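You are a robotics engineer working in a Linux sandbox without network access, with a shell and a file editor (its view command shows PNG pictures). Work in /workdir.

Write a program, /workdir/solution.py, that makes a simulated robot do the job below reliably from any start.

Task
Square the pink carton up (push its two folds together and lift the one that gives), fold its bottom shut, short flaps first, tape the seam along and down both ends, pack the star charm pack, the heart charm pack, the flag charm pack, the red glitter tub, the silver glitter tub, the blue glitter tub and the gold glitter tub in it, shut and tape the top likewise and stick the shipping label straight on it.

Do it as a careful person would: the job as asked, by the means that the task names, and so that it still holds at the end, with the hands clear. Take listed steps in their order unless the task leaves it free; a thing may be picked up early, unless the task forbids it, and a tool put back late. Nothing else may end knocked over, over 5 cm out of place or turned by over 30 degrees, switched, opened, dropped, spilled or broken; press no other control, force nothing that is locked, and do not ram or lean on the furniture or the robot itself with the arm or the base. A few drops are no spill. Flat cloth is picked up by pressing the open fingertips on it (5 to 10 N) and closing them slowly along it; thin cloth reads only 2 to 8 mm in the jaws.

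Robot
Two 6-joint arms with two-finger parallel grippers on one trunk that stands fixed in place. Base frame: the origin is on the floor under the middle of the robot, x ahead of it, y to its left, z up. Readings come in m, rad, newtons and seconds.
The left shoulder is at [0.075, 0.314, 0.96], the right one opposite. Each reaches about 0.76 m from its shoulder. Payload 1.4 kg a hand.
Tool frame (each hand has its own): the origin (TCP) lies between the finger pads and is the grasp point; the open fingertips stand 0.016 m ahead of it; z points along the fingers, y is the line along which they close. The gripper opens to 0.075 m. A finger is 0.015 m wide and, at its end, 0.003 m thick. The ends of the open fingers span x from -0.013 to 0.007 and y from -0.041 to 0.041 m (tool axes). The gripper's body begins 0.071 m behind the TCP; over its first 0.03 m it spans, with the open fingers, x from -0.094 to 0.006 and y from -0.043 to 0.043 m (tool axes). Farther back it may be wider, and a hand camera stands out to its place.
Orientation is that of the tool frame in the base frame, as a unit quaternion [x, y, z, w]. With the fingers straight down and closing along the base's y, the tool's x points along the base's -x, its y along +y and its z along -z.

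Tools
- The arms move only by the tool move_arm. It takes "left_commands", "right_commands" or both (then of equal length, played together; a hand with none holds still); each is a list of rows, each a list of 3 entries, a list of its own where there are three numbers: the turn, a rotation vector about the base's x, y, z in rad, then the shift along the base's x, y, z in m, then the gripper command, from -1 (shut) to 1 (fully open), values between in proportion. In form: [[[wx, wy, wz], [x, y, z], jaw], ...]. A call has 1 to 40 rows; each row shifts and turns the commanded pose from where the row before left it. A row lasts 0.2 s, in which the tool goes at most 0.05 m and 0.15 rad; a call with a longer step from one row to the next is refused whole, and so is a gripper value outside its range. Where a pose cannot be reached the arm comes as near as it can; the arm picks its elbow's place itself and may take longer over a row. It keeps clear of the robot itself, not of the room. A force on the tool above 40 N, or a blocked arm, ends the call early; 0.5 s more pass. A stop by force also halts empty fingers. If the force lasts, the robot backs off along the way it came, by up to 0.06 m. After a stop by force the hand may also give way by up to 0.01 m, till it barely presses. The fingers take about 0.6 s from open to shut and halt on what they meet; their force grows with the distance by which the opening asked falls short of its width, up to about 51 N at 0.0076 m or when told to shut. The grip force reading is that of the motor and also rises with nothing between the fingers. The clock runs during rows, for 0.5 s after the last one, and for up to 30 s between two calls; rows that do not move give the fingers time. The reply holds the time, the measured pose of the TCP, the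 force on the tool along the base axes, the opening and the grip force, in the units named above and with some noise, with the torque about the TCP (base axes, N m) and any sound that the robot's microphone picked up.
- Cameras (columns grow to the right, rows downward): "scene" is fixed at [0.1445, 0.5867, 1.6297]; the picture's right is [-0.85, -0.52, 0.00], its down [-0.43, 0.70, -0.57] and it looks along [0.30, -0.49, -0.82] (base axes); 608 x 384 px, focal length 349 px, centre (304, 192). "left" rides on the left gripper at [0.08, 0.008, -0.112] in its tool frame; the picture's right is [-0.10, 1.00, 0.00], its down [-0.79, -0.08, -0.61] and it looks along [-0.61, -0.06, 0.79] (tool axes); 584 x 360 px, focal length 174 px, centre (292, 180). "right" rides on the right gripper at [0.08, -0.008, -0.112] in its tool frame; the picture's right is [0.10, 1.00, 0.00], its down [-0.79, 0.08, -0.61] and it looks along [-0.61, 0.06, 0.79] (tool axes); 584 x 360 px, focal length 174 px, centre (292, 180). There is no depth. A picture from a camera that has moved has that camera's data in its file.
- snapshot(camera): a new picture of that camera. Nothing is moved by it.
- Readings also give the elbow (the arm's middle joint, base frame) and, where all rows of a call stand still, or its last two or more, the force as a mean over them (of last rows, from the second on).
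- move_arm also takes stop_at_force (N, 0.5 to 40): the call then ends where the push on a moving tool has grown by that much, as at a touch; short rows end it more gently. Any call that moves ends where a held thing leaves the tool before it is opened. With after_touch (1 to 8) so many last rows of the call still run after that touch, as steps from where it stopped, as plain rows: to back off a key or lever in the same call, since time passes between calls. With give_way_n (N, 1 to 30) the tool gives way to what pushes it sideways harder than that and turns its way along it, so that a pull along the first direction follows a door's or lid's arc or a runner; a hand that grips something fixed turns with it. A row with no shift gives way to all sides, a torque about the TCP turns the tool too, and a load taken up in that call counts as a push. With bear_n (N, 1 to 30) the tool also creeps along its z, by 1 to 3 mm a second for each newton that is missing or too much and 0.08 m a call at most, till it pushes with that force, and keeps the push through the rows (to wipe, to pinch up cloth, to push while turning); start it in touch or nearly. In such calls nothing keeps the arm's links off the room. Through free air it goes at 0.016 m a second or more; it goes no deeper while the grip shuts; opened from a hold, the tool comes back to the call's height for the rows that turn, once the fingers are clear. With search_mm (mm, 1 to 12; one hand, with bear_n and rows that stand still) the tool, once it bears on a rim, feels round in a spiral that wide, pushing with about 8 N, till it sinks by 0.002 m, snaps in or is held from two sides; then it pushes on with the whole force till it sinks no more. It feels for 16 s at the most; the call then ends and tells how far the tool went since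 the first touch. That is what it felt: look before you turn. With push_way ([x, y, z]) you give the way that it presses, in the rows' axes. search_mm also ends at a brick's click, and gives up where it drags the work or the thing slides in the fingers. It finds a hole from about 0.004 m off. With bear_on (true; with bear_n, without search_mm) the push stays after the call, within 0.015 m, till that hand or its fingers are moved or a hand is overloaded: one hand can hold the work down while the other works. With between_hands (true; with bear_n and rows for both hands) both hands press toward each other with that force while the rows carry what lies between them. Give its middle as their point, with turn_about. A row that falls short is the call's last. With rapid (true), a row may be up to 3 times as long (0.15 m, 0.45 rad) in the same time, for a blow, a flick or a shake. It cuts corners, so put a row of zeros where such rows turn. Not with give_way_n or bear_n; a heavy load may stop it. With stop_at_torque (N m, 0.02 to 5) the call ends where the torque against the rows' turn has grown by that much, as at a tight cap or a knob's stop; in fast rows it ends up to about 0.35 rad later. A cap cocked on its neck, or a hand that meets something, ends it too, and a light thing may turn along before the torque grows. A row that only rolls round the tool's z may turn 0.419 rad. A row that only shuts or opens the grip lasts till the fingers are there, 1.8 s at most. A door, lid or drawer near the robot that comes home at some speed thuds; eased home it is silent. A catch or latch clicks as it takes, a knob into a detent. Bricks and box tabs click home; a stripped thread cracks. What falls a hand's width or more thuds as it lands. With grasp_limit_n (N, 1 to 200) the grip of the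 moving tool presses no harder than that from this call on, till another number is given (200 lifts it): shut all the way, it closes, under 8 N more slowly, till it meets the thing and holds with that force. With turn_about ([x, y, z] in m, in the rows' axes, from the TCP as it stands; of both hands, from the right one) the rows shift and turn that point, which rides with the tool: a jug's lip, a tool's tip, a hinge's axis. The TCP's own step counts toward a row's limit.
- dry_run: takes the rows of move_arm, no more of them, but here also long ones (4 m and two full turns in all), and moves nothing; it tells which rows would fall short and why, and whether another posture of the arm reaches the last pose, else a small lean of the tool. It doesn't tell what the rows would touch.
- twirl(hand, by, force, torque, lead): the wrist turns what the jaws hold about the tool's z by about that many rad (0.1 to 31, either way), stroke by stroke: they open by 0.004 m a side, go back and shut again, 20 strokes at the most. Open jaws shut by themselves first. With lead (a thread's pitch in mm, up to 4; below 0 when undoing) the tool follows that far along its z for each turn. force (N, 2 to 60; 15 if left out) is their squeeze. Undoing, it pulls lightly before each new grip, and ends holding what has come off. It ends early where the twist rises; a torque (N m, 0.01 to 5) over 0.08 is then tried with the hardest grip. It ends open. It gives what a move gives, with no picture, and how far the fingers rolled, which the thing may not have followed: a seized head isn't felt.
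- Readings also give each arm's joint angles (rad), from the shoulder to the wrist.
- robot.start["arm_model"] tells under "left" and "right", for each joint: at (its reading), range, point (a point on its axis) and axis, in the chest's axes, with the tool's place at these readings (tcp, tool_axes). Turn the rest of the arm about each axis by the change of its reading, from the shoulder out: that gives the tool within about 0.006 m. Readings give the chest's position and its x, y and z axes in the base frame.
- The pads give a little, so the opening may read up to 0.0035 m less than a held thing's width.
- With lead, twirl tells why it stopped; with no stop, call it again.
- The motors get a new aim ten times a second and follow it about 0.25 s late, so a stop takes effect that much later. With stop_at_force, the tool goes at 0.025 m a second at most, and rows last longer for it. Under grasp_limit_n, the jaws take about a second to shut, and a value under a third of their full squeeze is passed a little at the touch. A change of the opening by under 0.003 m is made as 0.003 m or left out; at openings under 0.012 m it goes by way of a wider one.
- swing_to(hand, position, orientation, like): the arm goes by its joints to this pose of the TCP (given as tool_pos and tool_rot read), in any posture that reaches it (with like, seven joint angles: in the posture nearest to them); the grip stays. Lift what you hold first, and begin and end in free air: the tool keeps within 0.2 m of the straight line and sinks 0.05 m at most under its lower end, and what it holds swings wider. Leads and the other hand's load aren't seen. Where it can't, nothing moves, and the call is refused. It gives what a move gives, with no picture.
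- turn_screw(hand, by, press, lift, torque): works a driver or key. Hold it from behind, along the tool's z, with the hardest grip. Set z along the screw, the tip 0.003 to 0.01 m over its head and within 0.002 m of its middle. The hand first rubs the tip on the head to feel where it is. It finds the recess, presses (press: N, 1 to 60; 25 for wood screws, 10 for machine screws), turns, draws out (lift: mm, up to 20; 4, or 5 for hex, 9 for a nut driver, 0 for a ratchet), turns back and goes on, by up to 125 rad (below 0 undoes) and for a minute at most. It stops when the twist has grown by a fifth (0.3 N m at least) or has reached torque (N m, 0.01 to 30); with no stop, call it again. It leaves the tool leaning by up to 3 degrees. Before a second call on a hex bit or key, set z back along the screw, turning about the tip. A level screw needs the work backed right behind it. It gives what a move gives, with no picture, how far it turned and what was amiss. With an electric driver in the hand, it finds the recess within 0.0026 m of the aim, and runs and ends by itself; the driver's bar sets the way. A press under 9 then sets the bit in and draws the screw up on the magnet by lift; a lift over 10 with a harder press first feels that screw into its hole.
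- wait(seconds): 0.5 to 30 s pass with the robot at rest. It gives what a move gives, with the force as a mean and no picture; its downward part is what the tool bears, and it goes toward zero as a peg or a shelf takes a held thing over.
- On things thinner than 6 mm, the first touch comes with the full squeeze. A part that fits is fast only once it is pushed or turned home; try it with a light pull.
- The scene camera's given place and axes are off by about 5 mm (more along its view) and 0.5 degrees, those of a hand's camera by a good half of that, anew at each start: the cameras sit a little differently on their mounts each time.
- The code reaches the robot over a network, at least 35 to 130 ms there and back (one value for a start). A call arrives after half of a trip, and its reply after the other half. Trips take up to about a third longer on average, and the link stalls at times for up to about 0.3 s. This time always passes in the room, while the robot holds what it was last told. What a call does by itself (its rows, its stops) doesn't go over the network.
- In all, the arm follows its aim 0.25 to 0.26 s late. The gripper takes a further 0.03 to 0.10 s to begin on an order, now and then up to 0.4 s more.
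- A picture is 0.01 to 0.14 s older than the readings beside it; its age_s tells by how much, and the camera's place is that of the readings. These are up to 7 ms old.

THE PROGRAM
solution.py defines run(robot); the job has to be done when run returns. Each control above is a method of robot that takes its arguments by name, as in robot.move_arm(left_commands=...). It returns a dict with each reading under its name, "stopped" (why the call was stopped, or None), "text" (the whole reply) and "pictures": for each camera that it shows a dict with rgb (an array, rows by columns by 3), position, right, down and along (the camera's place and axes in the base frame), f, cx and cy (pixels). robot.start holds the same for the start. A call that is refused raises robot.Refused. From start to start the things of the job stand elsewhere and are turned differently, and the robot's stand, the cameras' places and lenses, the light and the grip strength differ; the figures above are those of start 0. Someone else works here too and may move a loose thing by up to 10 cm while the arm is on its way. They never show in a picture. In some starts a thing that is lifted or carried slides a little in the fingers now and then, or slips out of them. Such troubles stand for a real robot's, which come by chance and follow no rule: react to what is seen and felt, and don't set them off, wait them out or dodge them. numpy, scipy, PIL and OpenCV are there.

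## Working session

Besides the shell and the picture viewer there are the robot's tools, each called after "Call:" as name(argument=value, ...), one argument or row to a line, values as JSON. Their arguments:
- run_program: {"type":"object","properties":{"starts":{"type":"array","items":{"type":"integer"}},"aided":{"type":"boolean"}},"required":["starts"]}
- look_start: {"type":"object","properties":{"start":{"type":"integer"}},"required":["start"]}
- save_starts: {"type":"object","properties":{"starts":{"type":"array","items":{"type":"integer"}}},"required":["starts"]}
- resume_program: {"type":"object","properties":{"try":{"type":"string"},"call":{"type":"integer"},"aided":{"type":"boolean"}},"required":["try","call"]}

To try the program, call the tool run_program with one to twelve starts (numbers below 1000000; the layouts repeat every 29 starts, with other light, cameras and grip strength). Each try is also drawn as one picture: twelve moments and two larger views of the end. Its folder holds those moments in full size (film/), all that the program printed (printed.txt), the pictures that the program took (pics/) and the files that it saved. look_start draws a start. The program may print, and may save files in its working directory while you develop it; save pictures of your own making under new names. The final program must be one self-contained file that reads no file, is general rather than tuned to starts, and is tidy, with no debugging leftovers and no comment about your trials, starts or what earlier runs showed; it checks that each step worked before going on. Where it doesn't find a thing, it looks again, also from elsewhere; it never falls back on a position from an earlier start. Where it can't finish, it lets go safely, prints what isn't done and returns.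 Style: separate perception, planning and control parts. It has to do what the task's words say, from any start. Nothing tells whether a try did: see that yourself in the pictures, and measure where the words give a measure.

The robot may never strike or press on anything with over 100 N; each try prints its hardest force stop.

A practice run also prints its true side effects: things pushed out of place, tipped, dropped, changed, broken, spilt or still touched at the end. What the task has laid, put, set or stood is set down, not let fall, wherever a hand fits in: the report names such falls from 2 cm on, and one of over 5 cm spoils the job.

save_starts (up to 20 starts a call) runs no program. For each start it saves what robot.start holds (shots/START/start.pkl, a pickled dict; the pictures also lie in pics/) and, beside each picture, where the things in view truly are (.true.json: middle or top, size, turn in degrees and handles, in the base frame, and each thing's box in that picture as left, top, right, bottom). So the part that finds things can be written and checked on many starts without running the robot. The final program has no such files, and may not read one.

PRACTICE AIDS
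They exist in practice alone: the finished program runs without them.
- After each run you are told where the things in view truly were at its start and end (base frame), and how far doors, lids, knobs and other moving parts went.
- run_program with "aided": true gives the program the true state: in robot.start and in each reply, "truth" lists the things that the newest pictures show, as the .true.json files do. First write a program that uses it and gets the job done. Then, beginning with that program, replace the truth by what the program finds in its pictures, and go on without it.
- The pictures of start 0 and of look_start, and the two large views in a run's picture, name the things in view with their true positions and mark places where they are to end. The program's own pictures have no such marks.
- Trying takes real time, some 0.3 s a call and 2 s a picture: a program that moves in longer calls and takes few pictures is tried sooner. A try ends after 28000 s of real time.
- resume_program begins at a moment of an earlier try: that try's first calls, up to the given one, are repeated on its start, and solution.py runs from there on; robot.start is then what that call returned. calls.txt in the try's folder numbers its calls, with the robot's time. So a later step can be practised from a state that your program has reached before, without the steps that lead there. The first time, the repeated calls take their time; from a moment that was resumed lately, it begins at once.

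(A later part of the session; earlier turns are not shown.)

```bash
cd /workdir; wc -l prog/*.py; cat prog/z_job.py; cat dev.py
```

```text
   218 prog/a_geometry.py
   205 prog/b_things.py
   271 prog/c_sight.py
   191 prog/d_finders.py
    47 prog/e_routes.py
   522 prog/f_poses.py
   202 prog/g_rig.py
   129 prog/h_eyes.py
   225 prog/i_carry.py
   158 prog/j_folds.py
    79 prog/k_tape.py
    69 prog/l_turn.py
    77 prog/m_pack.py
    58 prog/n_label.py
    63 prog/z_job.py
  2514 total
from n_label import *

# ---------------------------------------------------------------------------------------------------------------------
# The job
# ---------------------------------------------------------------------------------------------------------------------


class Job:
    def __init__(self, robot):
        optics = Optics(robot.start["pictures"], {hand: read_pose(robot.start, hand) for hand in HANDS})
        self.rig = Rig(robot, optics.biases)
        self.eyes = Eyes(self.rig, optics)
        self.porter, self.gunner, self.folder, self.turner, self.labeller = (
            skill(self.rig, self.eyes) for skill in (Porter, Gunner, Folder, Turner, Labeller))
        self.taper = Taper(self.rig, self.eyes, self.gunner, self.folder)
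        self.packer = Packer(self.rig, self.eyes, self.porter)
        self.gun_home = None

    def steps(self):
        return [("find the things", self.survey),
                ("lay the gun aside", self.gun_aside),
                ("make room", self.make_room),
                ("square the carton up", self.folder.square),
                ("stand it bottom up", self.folder.stand),
                ("fold the bottom's short flaps", self.folder.fold_short_flaps),
                ("start the bottom's first long flap", self.folder.start_long_flap),
                ("fold the bottom's long flaps", self.folder.fold_long_flaps),
                ("take the gun to tape the bottom", self.taper.prepare),
                ("tape the bottom", self.taper.tape),
                ("turn the carton round", self.turner.swivel),
                ("lay it on its side", self.turner.lay_down),
                ("stand it upright", self.folder.stand),
                ("open its top wide", self.packer.flare),
                *((f"pack {count} of the goods", partial(self.packer.pack, count)) for count in range(1, len(GOODS) + 1)),
                ("fold the top's short flaps", self.folder.fold_short_flaps),
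                ("start the top's first long flap", self.folder.start_long_flap),
                ("fold the top's long flaps", self.folder.fold_long_flaps),
                ("take the gun to tape the top", self.taper.prepare),
                ("tape the top", self.taper.tape),
                ("put the gun back", self.gun_back),
                ("stick the label on", self.labeller.stick),
                ("smooth the label down", self.labeller.smooth)]

    def survey(self):
        self.gun_home = self.eyes.survey().gun

    def keep_out(self):
        scene = self.eyes.scene
        return scene.working_room() + Folds(scene.carton).room()

    def gun_aside(self):
        self.gunner.make_room(self.keep_out())

    def gun_back(self):
        for _ in range(3):
            distance, angle = gap(self.eyes.scene.gun, self.gun_home)
            if distance < 0.02 and angle < np.radians(12):
                return
            self.gunner.carry_to(self.gun_home)
        raise Trouble("the tape gun is not back in its place")

    def make_room(self):
        self.porter.make_room(self.keep_out())
"""development harness: logging, checkpoints, resume"""
import sys,os,glob,pickle,time,traceback,json
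sys.path.insert(0,'/workdir/prog')
from z_job import *
import z_job,h_eyes,d_finders
np.set_printoptions(precision=3,suppress=True,linewidth=220)
I=lambda v,k=1:'('+','.join(str(int(round(x*k))) for x in v)+')'
def startno(): return int(os.getcwd().split('start')[-1].split('_')[0])
class Proxy:
    def __init__(s,robot): s.r=robot; s.start=robot.start; s.Refused=robot.Refused; s.n=0; s.truth={}; s.fresh={}; s.note(robot.start); s.after=None
    def note(s,reply):
        for t in reply.get('truth') or []: s.truth[t['name']]=t; s.fresh[t['name']]=t
    def __getattr__(s,name):
        def call(**k):
            s.n+=1; reply=getattr(s.r,name)(**k)
            if name=='snapshot': s.note(reply)
            else:
                s.fresh={}
                ex={k:v for k,v in reply.items() if v and ('reach' in k or not k.startswith(('left','right','chest','time','text','truth','pictures','stops so far')))}
                if ex: print('      !',str(ex)[:170])
            return reply
        return call
def told(T):
    o=[]
    for k,t in T.items():
        if k=='pink carton': o.append(f"C{I(t['centre'],1e3)} y{t['yaw']:.0f} t{t['tilt']}")
        elif k=='shipping label' and not(t['tilt']==0 and t['centre'][2]==0.815): o.append(f"L{I(t['centre'],1e3)} y{t['yaw']:.0f} t{t['tilt']}")
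        elif 'carton' in k and abs(t.get('now',0))>2.5: o.append(''.join(w[0] for w in k.split()[2:])+f"={t['now']:.0f}")
    return ' '.join(sorted(o))
def carton_error(c,T):
    f=T.get('pink carton')
    if not f: return ''
    ws=[w.mean(0) for w in c.parts()[:2]]; e=min((w-f['centre'] for w in ws),key=np.linalg.norm)
    return f"err{I(e,1e3)} {wrap(c.yaw-f['yaw'],180):.1f}"
def show(c): return f"{I(c.place,1e3)} y{c.yaw:.0f} l{c.lean:.0f} f{I(c.flaps)}"
class Dev:
    def __init__(s,robot,verbose=(),peek=()):
        s.robot=Proxy(robot); s.verbose,s.peek=verbose,peek; s.step=''; s.done=[]; s.k=0; s.saved=[]
        state=None
        if robot.start['time']>0.5:
            for f in sorted(glob.glob(f'/workdir/runs/*_start{startno()}*/ck_*.pkl')):
                t=float(f.split('_')[-1][:-4])
                if abs(t-robot.start['time'])<0.4:
                    c=pickle.load(open(f,'rb'))
                    if all(gap(c['read'][h],read_pose(robot.start,h))[0]<0.002 for h in HANDS): state=c
            if not state: raise SystemExit('no checkpoint')
            s.robot.start=dict(robot.start,pictures=state['pictures']); s.robot.n=state['n']; s.done=state['done']; s.robot.truth=state['truth']
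        s.pictures={h:{k:v for k,v in p.items() if k!='rgb'} for h,p in s.robot.start['pictures'].items()}
        s.job=job=Job(s.robot)
        if state:
            job.rig.hands=state['hands']; job.eyes.optics=state['optics']; job.eyes.scene=state['scene']
            for name,d in state['own'].items(): (job if name=='job' else getattr(job,name)).__dict__.update(d)
        s.hook()
    def log(s,tag):
        rig=s.job.rig; t=f"[{rig.now['time']:.0f}] {tag}"
        for h in s.moved:
            t+=f" {h[0]}{I(rig.pose(h)[:3,3],1e3)} e{I(rig.lag(h),1e3)} F{I(rig.now[h+'_contact_force'])} w{rig.opening(h)*1e3:.0f}"
        g=s.robot.fresh.get('blue tape gun'); H=s.job.gunner.held
        if g and H is not None:
            G=rig.pose('right')@inv(H); t+=f" G{I(G[:3,3]-g['centre'],1e3)} R{I(apply(inv(s.job.eyes.scene.carton.frame())@G,Gun.ROLLER),1e3)}"
            import gt; Gt=gt.true_gun(g,G)[0]; t+=f" dG{I(gt.delta(G,Gt)[1])} Rt{I(apply(inv(s.job.eyes.scene.carton.frame())@Gt,Gun.ROLLER),1e3)}"
        print(t,'|',told(s.robot.fresh),flush=True)
    def hook(s):
        rig,eyes=s.job.rig,s.job.eyes; move,view=rig.move,eyes.view
        def match(names): return any(n in s.step for n in names)
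        def moved(legs,**k):
            fr=sys._getframe(1); name=fr.f_code.co_name
            if name=='track': fr=fr.f_back
            tag=f'{fr.f_code.co_name}:{fr.f_lineno}'; s.moved=list(legs)
            try: move(legs,**k)
            finally:
                if name!='travel' and match(s.peek):
                    for c in ('scene','left','right')[:3 if 'label on' in s.step else 1]: s.robot.snapshot(camera=c)
                if name!='travel' and match(s.verbose): s.log(tag)
        rig.move=moved
        def viewed(camera,*a):
            v=view(camera,*a); s.k+=1
            if s.step!='find the things' or os.path.exists('/workdir/KEEP_SURVEY'):
                w=copy.copy(v); w.rgb=np.uint8(v.rgb.clip(0,255)); w.clear=np.uint8(v.clear); w.truth=dict(s.robot.fresh); w.step=s.step; w.index=s.k; v.index=s.k
                pickle.dump(w,open(f'v{s.k:03d}.pkl','wb'))
            return v
        eyes.view=viewed
        ids=lambda V:[getattr(v,'index',0) for v in V]
        def fc(views,guess,*a):
            c,fit=d_finders.fit_carton(views,guess,*a); pickle.dump((guess,a,c),open(f'fit{ids(views)[0]:03d}.pkl','wb'))
            print(f"   carton {ids(views)} {show(c)} a{fit.agreement:.2f} n{fit.count} {carton_error(c,s.robot.fresh)} | {told(s.robot.fresh)}"); return c,fit
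        def ft(views,kind,*a,**k):
            th,sc=d_finders.find_thing(views,kind,*a,**k); t=s.robot.fresh.get(kind.name)
            print(f"   {kind.name} {ids(views)[:3]} {I(th.place,1e3)} s{sc:.2f}",t and f"err{I(th.place-t['centre'][:2],1e3)} {wrap(th.yaw-t['yaw'],90) if kind.symmetry else 0:.0f} z{t['centre'][2]} t{t.get('tilt')}"); return th,sc
        def fg(views,guess,**k):
            G,fit=d_finders.fit_gun(views,guess,**k); t=s.robot.fresh.get('blue tape gun')
            print(f"   gun {ids(views)} {I(G[:3,3],1e3)} y{bearing(G[:,0]):.0f} d{I((inv(guess)@G)[:3,3],1e3)}{I(np.degrees(rotvec((inv(guess)@G)[:3,:3])))} a{fit.agreement:.2f} n{fit.count}",t and f"err{I(G[:3,3]-t['centre'],1e3)} {wrap(bearing(G[:,0])-t['yaw']):.1f}"); return G,fit
        def fa(views,c,side):
            a=d_finders.flap_angle(views,c,side); print(f'     {side}={a:.0f}',end=''); return a
        for m in list(sys.modules.values()):
            if getattr(m,'__file__',None) and '/prog/' in m.__file__ and os.path.basename(m.__file__)>='h':
                m.fit_carton,m.find_thing,m.fit_gun,m.flap_angle=fc,ft,fg,fa
    def checkpoint(s):
        job=s.job; job.rig.now=s.robot.wait(seconds=0.5); t=job.rig.now['time']
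        plain=lambda o:{k:v for k,v in o.__dict__.items() if not isinstance(v,(Rig,Eyes,Worker)) and not callable(v)}
        own={k:plain(v) for k,v in job.__dict__.items() if isinstance(v,Worker)}; own['job']=plain(job)
        pickle.dump(dict(n=s.robot.n,done=s.done,hands=job.rig.hands,optics=job.eyes.optics,scene=job.eyes.scene,own=own,pictures=s.pictures,truth=s.robot.truth,
                         read={h:read_pose(job.rig.now,h) for h in HANDS}),open(f'ck_{len(s.done):02d}_{t:.2f}.pkl','wb'))
        print(f'== {len(s.done)} {s.step}: t={t:.1f} call {s.robot.n}',flush=True)
    def run(s,last=None,steps=None):
        try:
            for words,step in steps or s.job.steps():
                if words in s.done: continue
                s.step=words
                s.job.persist(step) if hasattr(s.job,'persist') else step()
                s.done.append(words); s.checkpoint()
                if last and last in words: break
        except Trouble as e: print('TROUBLE',s.step,':',e,'@',[f'{f.name}:{f.lineno}' for f in traceback.extract_tb(e.__traceback__)][1:5]); s.robot.snapshot(camera='scene'); print(told(s.robot.fresh))
        except Exception: traceback.print_exc(file=sys.stdout)
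        print(' '*2600+'.')
```

```bash
cd /workdir; cat prog/g_rig.py prog/h_eyes.py
```

```text
from f_poses import *
from scipy.spatial.transform import Rotation

# ---------------------------------------------------------------------------------------------------------------------
# Control: the two soft arms, moved by true poses and by the forces they are to exert
# ---------------------------------------------------------------------------------------------------------------------

NO_PUSH = np.zeros(3)
OPEN, SHUT = 1.0, -1.0


class Trouble(Exception):
    """A step did not work."""


def expect(condition, complaint):
    if not condition:
        raise Trouble(complaint)


def read_pose(reply, hand):
    return frame(reply[hand + "_tool_pos"], Rotation.from_quat(reply[hand + "_tool_rot"]).as_matrix())


def jaw_for(opening):
    return float(np.clip(opening / 0.0375 - 1, -1, 1))


class Hand:
    """What one hand is told to do: its true pose (aim), its jaw and its push; `sent` is the pose the robot holds."""

    def __init__(self, bias, read, opening):
        self.arm, self.bias, self.trim = bias.arm, bias, np.zeros(6)
        self.aim, self.sent, self.jaw, self.push = bias.true(read), read, jaw_for(opening), NO_PUSH
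        self.lapsed, self.adrift = None, True
        self.carry()

    def carry(self, load=(), weight=0.0, balance=TIP, point=TIP):
        """Declares the spheres round a load, its weight, its centre of mass and the point that pushes."""
        self.load, self.weight, self.balance, self.point = load, weight, balance, point

    def effort(self, T, push):
        """The joint torques that bear the load and exert the push."""
        if not self.weight and not push.any():
            return np.zeros(6)
        q = self.arm.solve(T)[0]
        return self.arm.torques(q, self.point, push) + self.arm.torques(q, self.balance, self.weight * Z)

    def command(self, T, push):
        """The pose to send so that the soft, offset joints come to T under that effort."""
        return self.bias.read(T, self.trim + self.effort(T, push) * (1 / Arm.STIFFNESS + Arm.FLEX))

    def steps(self, rows):
        """The rows of move_arm that lead through the given absolute rows."""
        steps, self.lapsed = [], None
        for sent, self.jaw, self.aim, self.push in rows:
            distance, angle = gap(self.sent, sent)
            sent = blend(self.sent, sent, 1 / max(1, distance / 0.0499, angle / 0.1499))
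            steps.append([rotvec(sent[:3, :3] @ self.sent[:3, :3].T).tolist(),
                          (sent[:3, 3] - self.sent[:3, 3]).tolist(), float(self.jaw)])
            self.sent = sent
        return steps

    def states(self, legs):
        """The (pose, jaw, push) after each leg; a leg is a pose, a jaw value, a push or a tuple of these."""
        states = [(self.aim, self.jaw, self.push)]
        for leg in legs if isinstance(legs, list) else [legs]:
            parts = {np.ndim(part): part for part in (leg if isinstance(leg, tuple) else [leg])}
            pose, jaw, push = states[-1]
            states.append((parts.get(2, pose), parts.get(0, jaw), parts.get(1, NO_PUSH if 2 in parts else push)))
        return states


class Rig:
    """Moves the arms and takes pictures."""

    def __init__(self, robot, biases):
        self.robot, self.now, self.heard = robot, robot.start, ""
        self.hands = {name: Hand(biases[name], read_pose(self.now, name), self.opening(name)) for name in HANDS}

    def pose(self, name):
        hand = self.hands[name]
        return hand.bias.true(read_pose(self.now, name), -Arm.FLEX * hand.effort(hand.aim, hand.push))

    def aim(self, name):
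        return self.hands[name].aim

    def lag(self, name):
        return self.pose(name)[:3, 3] - self.aim(name)[:3, 3]

    def opening(self, name):
        return self.now[name + "_width"]

    def spheres(self, name, loaded=True):
        return spheres_at(name, self.aim(name), self.opening(name), self.hands[name].load if loaded else ())

    def set_biases(self, biases):
        for name, hand in self.hands.items():
            hand.aim, hand.bias = biases[name].true(hand.bias.read(hand.aim)), biases[name]

    def rows(self, plans, speed, turn):
        """Rows (sent pose, jaw, aim, push) for plans with equally many legs, which the hands run in step."""
        rows = {name: [] for name in plans}
        sent = {name: self.hands[name].sent for name in plans}
        for index in range(1, len(next(iter(plans.values())))):
            count, extra = 1, {}
            for name, states in plans.items():
                hand, (A, _, a), (B, _, b) = self.hands[name], states[index - 1], states[index]
                extra[name] = inv(hand.command(A, a)) @ sent[name]
                fine = [sent[name]] + [hand.command(blend(A, B, s), a + s * (b - a)) for s in (1 / 3, 2 / 3, 1)]
                distance, angle = 3 * np.max(list(map(gap, fine, fine[1:])), 0)
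                count = max(count, distance / 0.046, angle / 0.138, *(vec(*gap(A, B)) / vec(speed, turn) / 0.2))
            count = int(np.ceil(count - 1e-6))
            for name, states in plans.items():
                (A, _, a), (B, jaw, b) = states[index - 1], states[index]
                for s in np.arange(1, count + 1) / count:
                    T, push = blend(A, B, s), a + s * (b - a)
                    sent[name] = self.hands[name].command(T, push) @ blend(extra[name], np.eye(4), s)
                    rows[name].append((sent[name], jaw, T, push))
        return rows

    def move(self, legs, speed=0.23, turn=0.69, hold=0):
        """Runs the legs given for each hand, then `hold` rows at rest; raises Trouble if the robot ends them early."""
        plans = {name: self.hands[name].states(legs[name]) for name in legs}
        if len({len(states) for states in plans.values()}) == 1:
            rows = self.rows(plans, speed, turn)
        else:
            rows = {name: self.rows({name: states}, speed, turn)[name] for name, states in plans.items()}
        count = max(map(len, rows.values())) + hold
        self.play({name: own + own[-1:] * (count - len(own)) for name, own in rows.items()}, count)

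    def play(self, rows, count):
        first = 0
        while first < count:
            for name, hand in self.hands.items():
                if name not in rows and hand.lapsed is not None:
                    rows[name] = [hand.lapsed] * count
            commands = {name + "_commands": self.hands[name].steps(rows[name][first:first + 40]) for name in rows}
            self.now = self.robot.move_arm(**commands)
            self.heard += " " + str(self.now.get("heard", ""))
            why = self.now["stopped"] or next((key for key in self.now if "out of reach" in key), "")
            if not why:
                first += 40
                continue
            harmless = "left the tool" in why and not any(len(hand.load) for hand in self.hands.values())
            for name, hand in self.hands.items():
                if name not in rows:
                    hand.lapsed = (hand.sent, hand.jaw, hand.aim, hand.push)
                elif not harmless:
                    hand.aim, hand.push, hand.trim = self.pose(name), NO_PUSH, np.zeros(6)
                hand.sent, hand.adrift = read_pose(self.now, name), True
            if not harmless:
                raise Trouble("the arm was stopped: " + why)
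            row = re.search(r"row (\d+)", why)
            first = min(first + (int(row[1]) - 1 if row else 39), count - 1)

    def correct(self, *names, gain=0.8):
        """Leans the next commands against what the joints lag behind, up to a bounded effort."""
        for name in names:
            hand = self.hands[name]
            lag = hand.arm.solve(hand.aim)[0] - hand.arm.solve(self.pose(name))[0]
            hand.trim = np.clip(hand.trim + gain * lag, -Arm.EFFORT / Arm.STIFFNESS, Arm.EFFORT / Arm.STIFFNESS)

    def relax(self, *names):
        for name in names or HANDS:
            self.hands[name].trim = np.zeros(6)

    def track(self, legs, **pace):
        """Moves and then corrects the lag, so that a path of such moves is held under load."""
        self.move(legs, **pace)
        self.correct(*legs)

    def anchor(self, name):
        """In free air, makes the pose that the robot holds known again after a stop."""
        hand = self.hands[name]
        if hand.adrift:
            sent = hand.command(hand.aim, NO_PUSH)
            try:
                self.now = self.robot.swing_to(hand=name, position=sent[:3, 3].tolist(),
                                               orientation=Rotation.from_matrix(sent[:3, :3]).as_quat().tolist())
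            except self.robot.Refused:
                return
            hand.sent, hand.lapsed, hand.adrift = sent, None, bool(self.now["stopped"])

    def travel(self, goals, solids, jaw=None):
        """Takes one or both hands to poses in free air, round the solids and each other."""
        self.relax(*goals)
        legs = {}
        for name, goal in goals.items():
            hand, other = self.hands[name], OTHER[name]
            expect(hand.arm.solve(goal)[1] > 0, f"the {name} hand can't reach where it has to go")
            opening = self.opening(name) if jaw is None else (jaw + 1) * 0.0375
            obstacle = self.spheres(other) if other not in goals else None
            legs[name], _ = route(name, hand.aim, goal, solids, opening, hand.load, obstacle)
            if jaw is not None:
                legs[name][0] = (legs[name][0], jaw)
        self.move(legs, hold=1)
        for name in goals:
            self.anchor(name)

    def snapshot(self, camera):
        return self.robot.snapshot(camera=camera)["pictures"][camera]
from g_rig import *

# ---------------------------------------------------------------------------------------------------------------------
# Looking: moving the cameras to where they can see, and keeping the scene up to date
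# ---------------------------------------------------------------------------------------------------------------------

GOODS_AREA, LABEL_AREA, GUN_AREA = ((0.22, -0.35), (0.8, 0.45)), ((0.45, -0.2), (0.85, 0.35)), ((0.25, -0.85), (0.78, -0.25))


class Eyes:
    def __init__(self, rig, optics):
        self.rig, self.optics, self.scene, self.latest = rig, optics, None, []

    def view(self, camera, hide_loads=True):
        arms = np.vstack([self.rig.spheres(hand, hide_loads) for hand in HANDS if hand != camera])
        return self.optics.view(camera, self.rig.snapshot(camera), self.rig.opening(camera) if camera in HANDS else 0, arms)

    def tour(self, hand, poses, solids):
        views = []
        for T in poses:
            self.rig.travel({hand: T}, solids, OPEN)
            views.append(self.view(hand))
        self.rig.travel({hand: REST[hand]}, solids)
        return views

    def survey(self):
        """Calibrates the arms on the flat carton and finds everything."""
        self.rig.travel(REST, UNSURVEYED, OPEN)
        views = [self.view("scene")]
        for hand, above in zip(HANDS, (OVER_GOODS, OVER_GUN)):
            views += self.tour(hand, [ARMS[hand].pose(vec(*q)) for q in CALIBRATION[hand]] + above, UNSURVEYED)
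        guess = search_carton(views[:1], Carton(vec(0.45, -0.18), -90, 88, standing=False), 0.18, 30)
        carton, agreement = self.optics.calibrate(views, fit_carton(views[:1], guess, 0, 0)[0])
        expect(agreement > 0.7, "the flat carton is not found")
        self.rig.set_biases(self.optics.biases)
        gun, score = find_gun(views, *GUN_AREA)
        expect(score > 0.5, "the tape gun is not found")
        label, score = find_thing(views, LABEL, *LABEL_AREA)
        expect(score > 0.5, "the shipping label is not found")
        goods = find_goods(views, GOODS, *GOODS_AREA, [label.place])
        known = [carton.solid(), *Gun.solids(gun), *feeder(label), *(thing.solid() for thing in goods.values())]
        front, side, clutter = survey_table(views, known)
        self.scene = Scene(carton, goods, gun, label, front, clutter + feeder(label), side)
        return self.scene

    def carton(self, guess, hands=HANDS, lean=6.0, loose=()):
        """Looks at the carton with the fixed camera and from the given hands, which go to where they see it well.

        `loose` names the flaps whose angles are to be measured.
        """
        scene = self.scene
        scene.carton = guess
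        self.rig.travel({hand: vantage(hand, guess, scene.solids()) for hand in hands}, scene.solids())
        views = self.latest = [self.view(camera) for camera in ("scene", *hands)]
        doubts = [12 if side in loose else 2 for side in SIDES]
        carton, fit = fit_carton(views, guess, lean, doubts)
        if fit.agreement < 0.75:
            other = fit_carton(views, search_carton(views, guess, 0.12, 30), lean, doubts)
            carton, fit = max((carton, fit), other, key=lambda found: found[1].count)
        for again in (True, False):
            fitted, carton = carton, carton.folded(**{side: flap_angle(views, carton, side) for side in loose})
            if not again or max(abs(np.subtract(carton.flaps, fitted.flaps))) < 9:
                break
            carton, fit = fit_carton(views, carton, lean, 2)
        expect(fit.agreement > 0.55, "the carton is not seen as it should be")
        scene.carton = carton
        return carton

    def glance(self, *hands):
        """The carton as seen from where the hands are now, or None if it isn't about where it was."""
        carton, fit = fit_carton([self.view(camera) for camera in ("scene", *hands)], self.scene.carton, 0, 3)
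        return carton if fit.agreement > 0.5 else None

    def carton_stayed(self, *hands):
        carton = self.glance(*hands)
        return carton is not None and np.linalg.norm(carton.place - self.scene.carton.place) < 0.012

    def goods(self, kinds):
        """Looks the table over for goods whose place is not known."""
        scene = self.scene
        for kind in kinds:
            scene.goods.pop(kind, None)
        self.rig.travel(REST, scene.solids())
        views = [self.view("scene")]
        for hand, poses in (("left", OVER_GOODS), ("right", [vantage("right", scene.carton, scene.solids())])):
            views += self.tour(hand, [T for T in poses if merit(hand, [T], scene.solids(), 0.075) > 0.5], scene.solids())
            for view in views:
                view.hide(scene.carton.parts(), margin=2)
            taken = [thing.place for thing in (scene.label, *scene.goods.values())]
            scene.goods.update(find_goods(views, [kind for kind in kinds if kind not in scene.goods], *GOODS_AREA, taken))
            if all(kind in scene.goods for kind in kinds):
                return
        raise Trouble("not all the goods are found")

    def thing(self, hand, thing):
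        """A thing as a hand above it sees it, or None if it isn't there."""
        taken = [other.place for other in self.scene.goods.values() if other.kind != thing.kind]
        seen, score = find_thing([self.view(hand)], thing.kind, thing.place - 0.02, thing.place + 0.02, taken)
        turn = wrap(seen.yaw - thing.yaw, thing.kind.symmetry) if thing.kind.symmetry else 0.0
        return replace(seen, yaw=thing.yaw + turn) if score > 0.6 else None

    def gun(self):
        """Looks for the gun anywhere on its side of the table."""
        scene = self.scene
        gun, score = find_gun(self.tour("right", OVER_GUN, scene.solids()), *GUN_AREA)
        expect(score > 0.5, "the tape gun is not found")
        scene.gun = gun

    def label(self):
        """Looks closely at the label on its feeder, and farther round if it isn't there."""
        scene = self.scene
        target = vec(*scene.label.place, TABLE + LABEL.height)
        options = [eye(target, 0.23, pointing(yaw, pitch)) for pitch in (30, 40, 50) for yaw in (-15, -30)]
        self.rig.travel({"left": max(options, key=lambda T: merit("left", [T], scene.solids(), 0.075, 0.03))}, scene.solids(), OPEN)
        label, score = find_thing([self.view("left")], LABEL, scene.label.place - 0.02, scene.label.place + 0.02)
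        if score < 0.5:
            label, score = find_thing([self.view("scene"), *self.tour("left", OVER_GOODS, scene.solids())], LABEL, *LABEL_AREA)
        expect(score > 0.5, "the shipping label is not found")
        scene.label = label

    def label_on_feeder(self, hand):
        place = self.scene.label.place
        return find_thing([self.view("scene"), self.view(hand)], LABEL, place, place)[1] > 0.6

    def label_on(self, carton):
        """The label on the carton's top as the latest views of the carton show it, or None."""
        place = Sticker.place(carton)[:3, 3]
        label, score = find_thing(self.latest, LABEL, place[:2] - 0.02, place[:2] + 0.02, base=place[2] - LABEL.height)
        return label if score > 0.5 else None
```

```bash
cd /workdir; cat prog/i_carry.py prog/m_pack.py
```

```text
from h_eyes import *

# ---------------------------------------------------------------------------------------------------------------------
# Control: taking things up and setting them down
# ---------------------------------------------------------------------------------------------------------------------


class Worker:
    """What all the skills share: the arms, the cameras and what is known of the table."""

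    def __init__(self, rig, eyes):
        self.rig, self.eyes = rig, eyes

    @property
    def scene(self):
        return self.eyes.scene

    def go(self, goals, jaw=None):
        self.rig.travel(goals, self.scene.solids(), jaw)
        self.rig.correct(*goals)

    def descend(self, hand, T):
        self.rig.track({hand: blend(T, hover(T), 0.35)}, speed=0.15)
        self.rig.track({hand: shifted(T, 0.005 * Z)}, speed=0.06)
        self.rig.move({hand: T}, speed=0.04)

    def grip(self, hand, jaw, low, high, what):
        self.rig.move({hand: jaw}, hold=3)
        expect(low < self.rig.opening(hand) < high, f"the {hand} hand missed {what}")

    def let_go(self, hand, jaw, away):
        self.rig.hands[hand].carry()
        self.rig.relax(hand)
        self.rig.move({hand: jaw}, hold=2)
        self.rig.move({hand: away}, speed=0.15)


class Porter(Worker):
    """Carries the goods about."""

    def take(self, hand, kind, choose):
        """Lifts a thing in the grasp that choose(thing) gives; returns the thing as it stood, and the grasp."""
        for _ in range(4):
            thing = self.scene.goods[kind]
            T, value = choose(thing)
            expect(value > BRUSHING, f"the {kind.name} can't be reached")
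            self.go({hand: hover(T)}, jaw_for(opening_for(thing)))
            seen = self.eyes.thing(hand, thing)
            if seen is None:
                self.eyes.goods([kind])
                continue
            self.scene.goods[kind] = seen
            if np.linalg.norm(seen.place - thing.place) < 0.015 and abs(seen.yaw - thing.yaw) < 12:
                break
        else:
            raise Trouble(f"the {kind.name} is not where it was seen")
        T = upright(seen.place, seen.yaw) @ inv(upright(thing.place, thing.yaw)) @ T
        self.descend(hand, T)
        width = 2 * kind.half
        self.grip(hand, jaw_for(width - 0.0055), width - 0.0045, width + 0.005, f"the {kind.name}")
        self.rig.hands[hand].carry([(0, 0, 0.002, 1.3 * kind.half)], 0.3)
        del self.scene.goods[kind]
        self.rig.move({hand: blend(T, hover(T), 0.7)}, speed=0.15)
        return seen, T

    def check_hold(self, hand, kind):
        expect(self.rig.opening(hand) > 2 * kind.half - 0.0045, f"the {kind.name} has slipped out")

    def reach_for(self, kind, keep_out, nested):
        """The hand that can take a thing, once any other goods that hinder it are out of the way; else None."""
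        scene, thing = self.scene, self.scene.goods[kind]
        for without in ([kind], GOODS)[:2 - nested]:
            options = {hand: best_grasp(hand, thing, scene.solids("table", *without)) for hand in HANDS}
            hand = "left" if options["left"][1] > 0.35 else max(HANDS, key=lambda name: options[name][1])
            if options[hand][1] > (BRUSHING if without is GOODS else 0):
                break
        else:
            return None
        if without is GOODS:
            needed = swept(hand, [options[hand][0]], opening_for(thing))
            for other in list(scene.goods.values()):
                if other.kind != kind and clearance(footprint(other), needed) < 0:
                    self.shift(other.kind, other.place, keep_out + needed, nested=True)
        return hand if best_grasp(hand, thing, scene.solids("table", kind))[1] > BRUSHING else None

    def shift(self, kind, wanted, keep_out, fits=lambda thing: 1.0, nested=False):
        """Sets a thing down on the table as near as can be to the place wanted; tells whether any place fitted."""
        scene, hand = self.scene, self.reach_for(kind, keep_out, nested)
        thing, solids = scene.goods[kind], scene.solids("table", kind)
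        places = free_places(thing, scene, wanted, keep_out)
        if hand is None or best_release(hand, thing, best_grasp(hand, thing, solids)[0], places, solids, fits)[0] is None:
            return False
        self.go({OTHER[hand]: REST[OTHER[hand]]})
        thing, T = self.take(hand, kind, lambda thing: best_grasp(hand, thing, scene.solids("table", kind)))
        there, release = best_release(hand, thing, T, places, solids, fits)
        there, release = (thing, T) if there is None else (there, release)
        self.go({hand: blend(release, hover(release), 0.7)})
        self.descend(hand, release)
        self.check_hold(hand, kind)
        self.let_go(hand, jaw_for(opening_for(thing)), hover(release))
        scene.goods[kind] = there
        seen = self.eyes.thing(hand, there)
        if seen is None:
            self.eyes.goods([kind])
        else:
            scene.goods[kind] = seen
        return True

    def put_by(self, kind, keep_out):
        """Sets a thing down behind the handover, where it is easily got at later."""
        return self.shift(kind, self.scene.handover() + [0.13, 0.05], keep_out, partial(access, scene=self.scene))

    def clear(self, keep_out, *but):
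        """Moves the goods out of the given solids, the leftmost first; tells whether all could be."""
        for _ in range(2 * len(GOODS)):
            inside = [thing for thing in self.scene.goods.values() if thing.kind not in but and clearance(footprint(thing), keep_out) < 0]
            if not any(self.put_by(thing.kind, keep_out) for thing in sorted(inside, key=lambda thing: -thing.place[1])):
                break
        return not inside

    def hand_over(self, kind, keep_out, fits):
        """Clears the handover and sets a thing down there, in two goes if one grasp won't do."""
        spot = self.scene.handover()
        self.clear(keep_out + [Solid(upright(spot, 0), (-0.1, -0.08, 0), (0.065, 0.07, 0.1))], kind)
        if not self.shift(kind, spot, keep_out, fits) and self.shift(kind, spot, keep_out):
            self.shift(kind, spot, keep_out, fits)

    def make_room(self, keep_out):
        """Moves the goods out of the way, and also those that the standing carton would cut off."""
        scene = self.scene
        if scene.missing():
            self.eyes.goods(scene.missing())
        expect(self.clear(keep_out), "the goods stay in the way")
        for kind in GOODS:
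            if access(scene.goods[kind], scene) < 0.1 and not self.put_by(kind, keep_out):
                self.hand_over(kind, keep_out, partial(access, scene=scene))


class Gunner(Worker):
    """Handles the tape gun with the right hand. `held` is the tool's pose in the gun's frame."""

    held = berth = first_hold = first_look = None

    def way_to(self, *poses):
        return max((15, 28, 0, 42, 51), key=lambda pitch: min(gun_merit(G, pitch, self.scene) for G in poses))

    def take(self, way):
        scene, grip = self.scene, gun_grip(way)
        for _ in range(4):
            before = scene.gun
            self.go({"right": hover(before @ grip)}, jaw_for(0.06))
            seen, fit = fit_gun([self.eyes.view("right")], before)
            if fit.agreement < 0.5:
                self.eyes.gun()
                continue
            scene.gun = seen
            if gap(seen, before)[0] < 0.015:
                break
        else:
            raise Trouble("the tape gun is not where it was seen")
        self.descend("right", seen @ grip)
        self.grip("right", SHUT, Gun.WIDTH - 0.006, Gun.WIDTH + 0.005, "the tape gun")
        self.hold(shifted(grip, (inv(seen) @ self.rig.pose("right") - grip)[:3, 3] * [1, 0, 1]))
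        scene.gun, self.first_hold = None, self.held
        self.first_look = self.look()
        self.rig.move({"right": shifted(seen @ grip, 0.04 * Z)}, speed=0.1)
        return seen

    def hold(self, held, share=1.0):
        self.held = held
        self.rig.hands["right"].carry(Gun.spheres(inv(held)), share * Gun.WEIGHT, *apply(inv(held), [Gun.BALANCE, Gun.ROLLER]))

    def take_for_taping(self, keep_out):
        """Takes the gun up the other way round, after turning it on the table if it doesn't lie handily for that."""
        scene = self.scene
        if gun_merit(scene.gun, "taping", scene) < 0.3:
            berth = gun_berth(scene, self.way_to(scene.gun), True, keep_out)
            expect(berth is not None, "there is no room to turn the tape gun")
            self.carry_to(berth)
        self.berth = self.take("taping")

    def look(self):
        """The tool's pose in the gun's frame, as the hand's own camera makes it out."""
        expect(self.rig.opening("right") > Gun.WIDTH - 0.006, "the tape gun has slipped out")
        view = self.eyes.view("right")
        T = view.pose @ inv(self.rig.hands["right"].bias.mount)
        G, fit = fit_gun([view], T @ inv(self.first_hold), held=True)
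        return inv(G) @ T if fit.agreement > 0.4 else None

    def gauge(self):
        """Sees how far the gun has slid in the fingers since they shut."""
        now = self.look()
        if now is not None and self.first_look is not None:
            self.hold(self.first_hold @ inv(self.first_look) @ now)

    def put(self, G):
        T = G @ self.held
        self.go({"right": shifted(T, 0.04 * Z)})
        self.rig.track({"right": shifted(T, 0.012 * Z)}, speed=0.08)
        self.hold(self.held, 0.4)
        self.rig.move({"right": T}, speed=0.03, hold=1)
        self.hold(self.held, 0.0)
        self.rig.relax("right")
        self.rig.move({"right": T})
        self.let_go("right", jaw_for(0.06), hover(T))
        self.held, self.scene.gun = None, G
        seen, fit = fit_gun([self.eyes.view("right")], G)
        if fit.agreement < 0.5:
            self.eyes.gun()
        else:
            self.scene.gun = seen

    def carry_to(self, G):
        self.take(self.way_to(self.scene.gun, G))
        self.put(G)

    def make_room(self, keep_out):
        """Lays the gun out of the way; if it can be done, so that it is ready for taping."""
        scene = self.scene
        if clearance(Gun.spheres(scene.gun), keep_out) < 0:
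            way = self.way_to(scene.gun)
            berth = gun_berth(scene, way, True, keep_out)
            berth = gun_berth(scene, way, False, keep_out) if berth is None else berth
            expect(berth is not None, "there is no room for the tape gun")
            self.carry_to(berth)
from l_turn import *

# ---------------------------------------------------------------------------------------------------------------------
# Control: packing
# ---------------------------------------------------------------------------------------------------------------------


class Packer(Worker):
    """Packs the goods with the right hand, to which the left one brings those that it can't take where they stand."""

    def __init__(self, rig, eyes, porter):
        super().__init__(rig, eyes)
        self.porter = porter

    def flare(self):
        """Bends both short flaps outward at once, which makes room for the hand."""
        rig, carton = self.rig, self.scene.carton
        starts = dict(zip(HANDS, (carton.angle("near"), carton.angle("far"))))
        ready = {hand: flaring(carton, hand, starts[hand], 0.014)[0] for hand in HANDS}
        self.go({hand: shifted(T, 0.045 * Z) for hand, T in ready.items()}, SHUT)
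        expect(self.eyes.carton_stayed(*HANDS), "the carton has moved")
        rig.track(ready, speed=0.1)
        for angle in (-8, -25, -42, -54, -60):
            rig.track({hand: flaring(carton, hand, min(angle, starts[hand])) for hand in HANDS}, speed=0.08)
        rig.relax()
        back = {hand: flaring(carton, hand, -25, 0.008)[0] for hand in HANDS}
        rig.move({hand: [flaring(carton, hand, -42, 0.002)[0], T, shifted(T, 0.05 * Z)] for hand, T in back.items()}, speed=0.1)
        carton = self.eyes.carton(carton.folded(near=-27, far=-27), loose=SIDES)
        expect(max(carton.angle("near"), carton.angle("far")) < -17, "a short flap sprang back")

    def grasp(self, thing):
        return stowing_grasp(thing, self.scene.solids("table", thing.kind))

    def bring(self, kind, first):
        """Has a thing set down where the right hand can take it; for the first in turn that place is cleared if need be."""
        def handy(thing):
            return self.grasp(thing)[1]

        scene = self.scene
        if handy(scene.goods[kind]) < 0.3:
            self.porter.shift(kind, scene.handover(), [scene.carton.solid()], handy)
        if first and handy(scene.goods[kind]) < 0.08:
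            self.porter.hand_over(kind, [scene.carton.solid()], handy)
        return handy(scene.goods[kind]) > 0.08

    def pack(self, count):
        """Packs the goods in their order till so many are in; one that can't be got at yet waits for the next."""
        scene = self.scene
        if scene.missing():
            self.find_lost()
        while len(scene.packed) < count:
            waiting = [kind for kind in GOODS if kind in scene.goods]
            kind = next((kind for kind in waiting if self.bring(kind, kind == waiting[0])), None)
            self.stow(kind or max(waiting, key=lambda kind: self.grasp(scene.goods[kind])[1]))

    def find_lost(self):
        """Looks for goods that have slipped out, in the carton and then on the table."""
        scene = self.scene
        scene.packed += tuple(self.eyes.inside(scene.missing()))
        if scene.missing():
            self.eyes.goods(scene.missing())

    def stow(self, kind):
        rig, scene = self.rig, self.scene
        self.go({"left": REST["left"]})
        self.porter.take("right", kind, self.grasp)
        self.go({"right": Stowage.way(scene.carton, kind)[0]})
        scene.carton = self.eyes.glance("right") or self.eyes.carton(scene.carton, ["left"], lean=2)
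        *way, down = Stowage.way(scene.carton, kind)
        for T in way:
            rig.track({"right": T}, speed=0.12)
        rig.move({"right": down}, speed=0.05, hold=1)
        self.porter.check_hold("right", kind)
        rig.hands["right"].carry()
        scene.packed += (kind,)
        rig.move({"right": jaw_for(2 * kind.half + 0.008)}, hold=2)
        rig.move({"right": way[::-1]}, speed=0.12)
```

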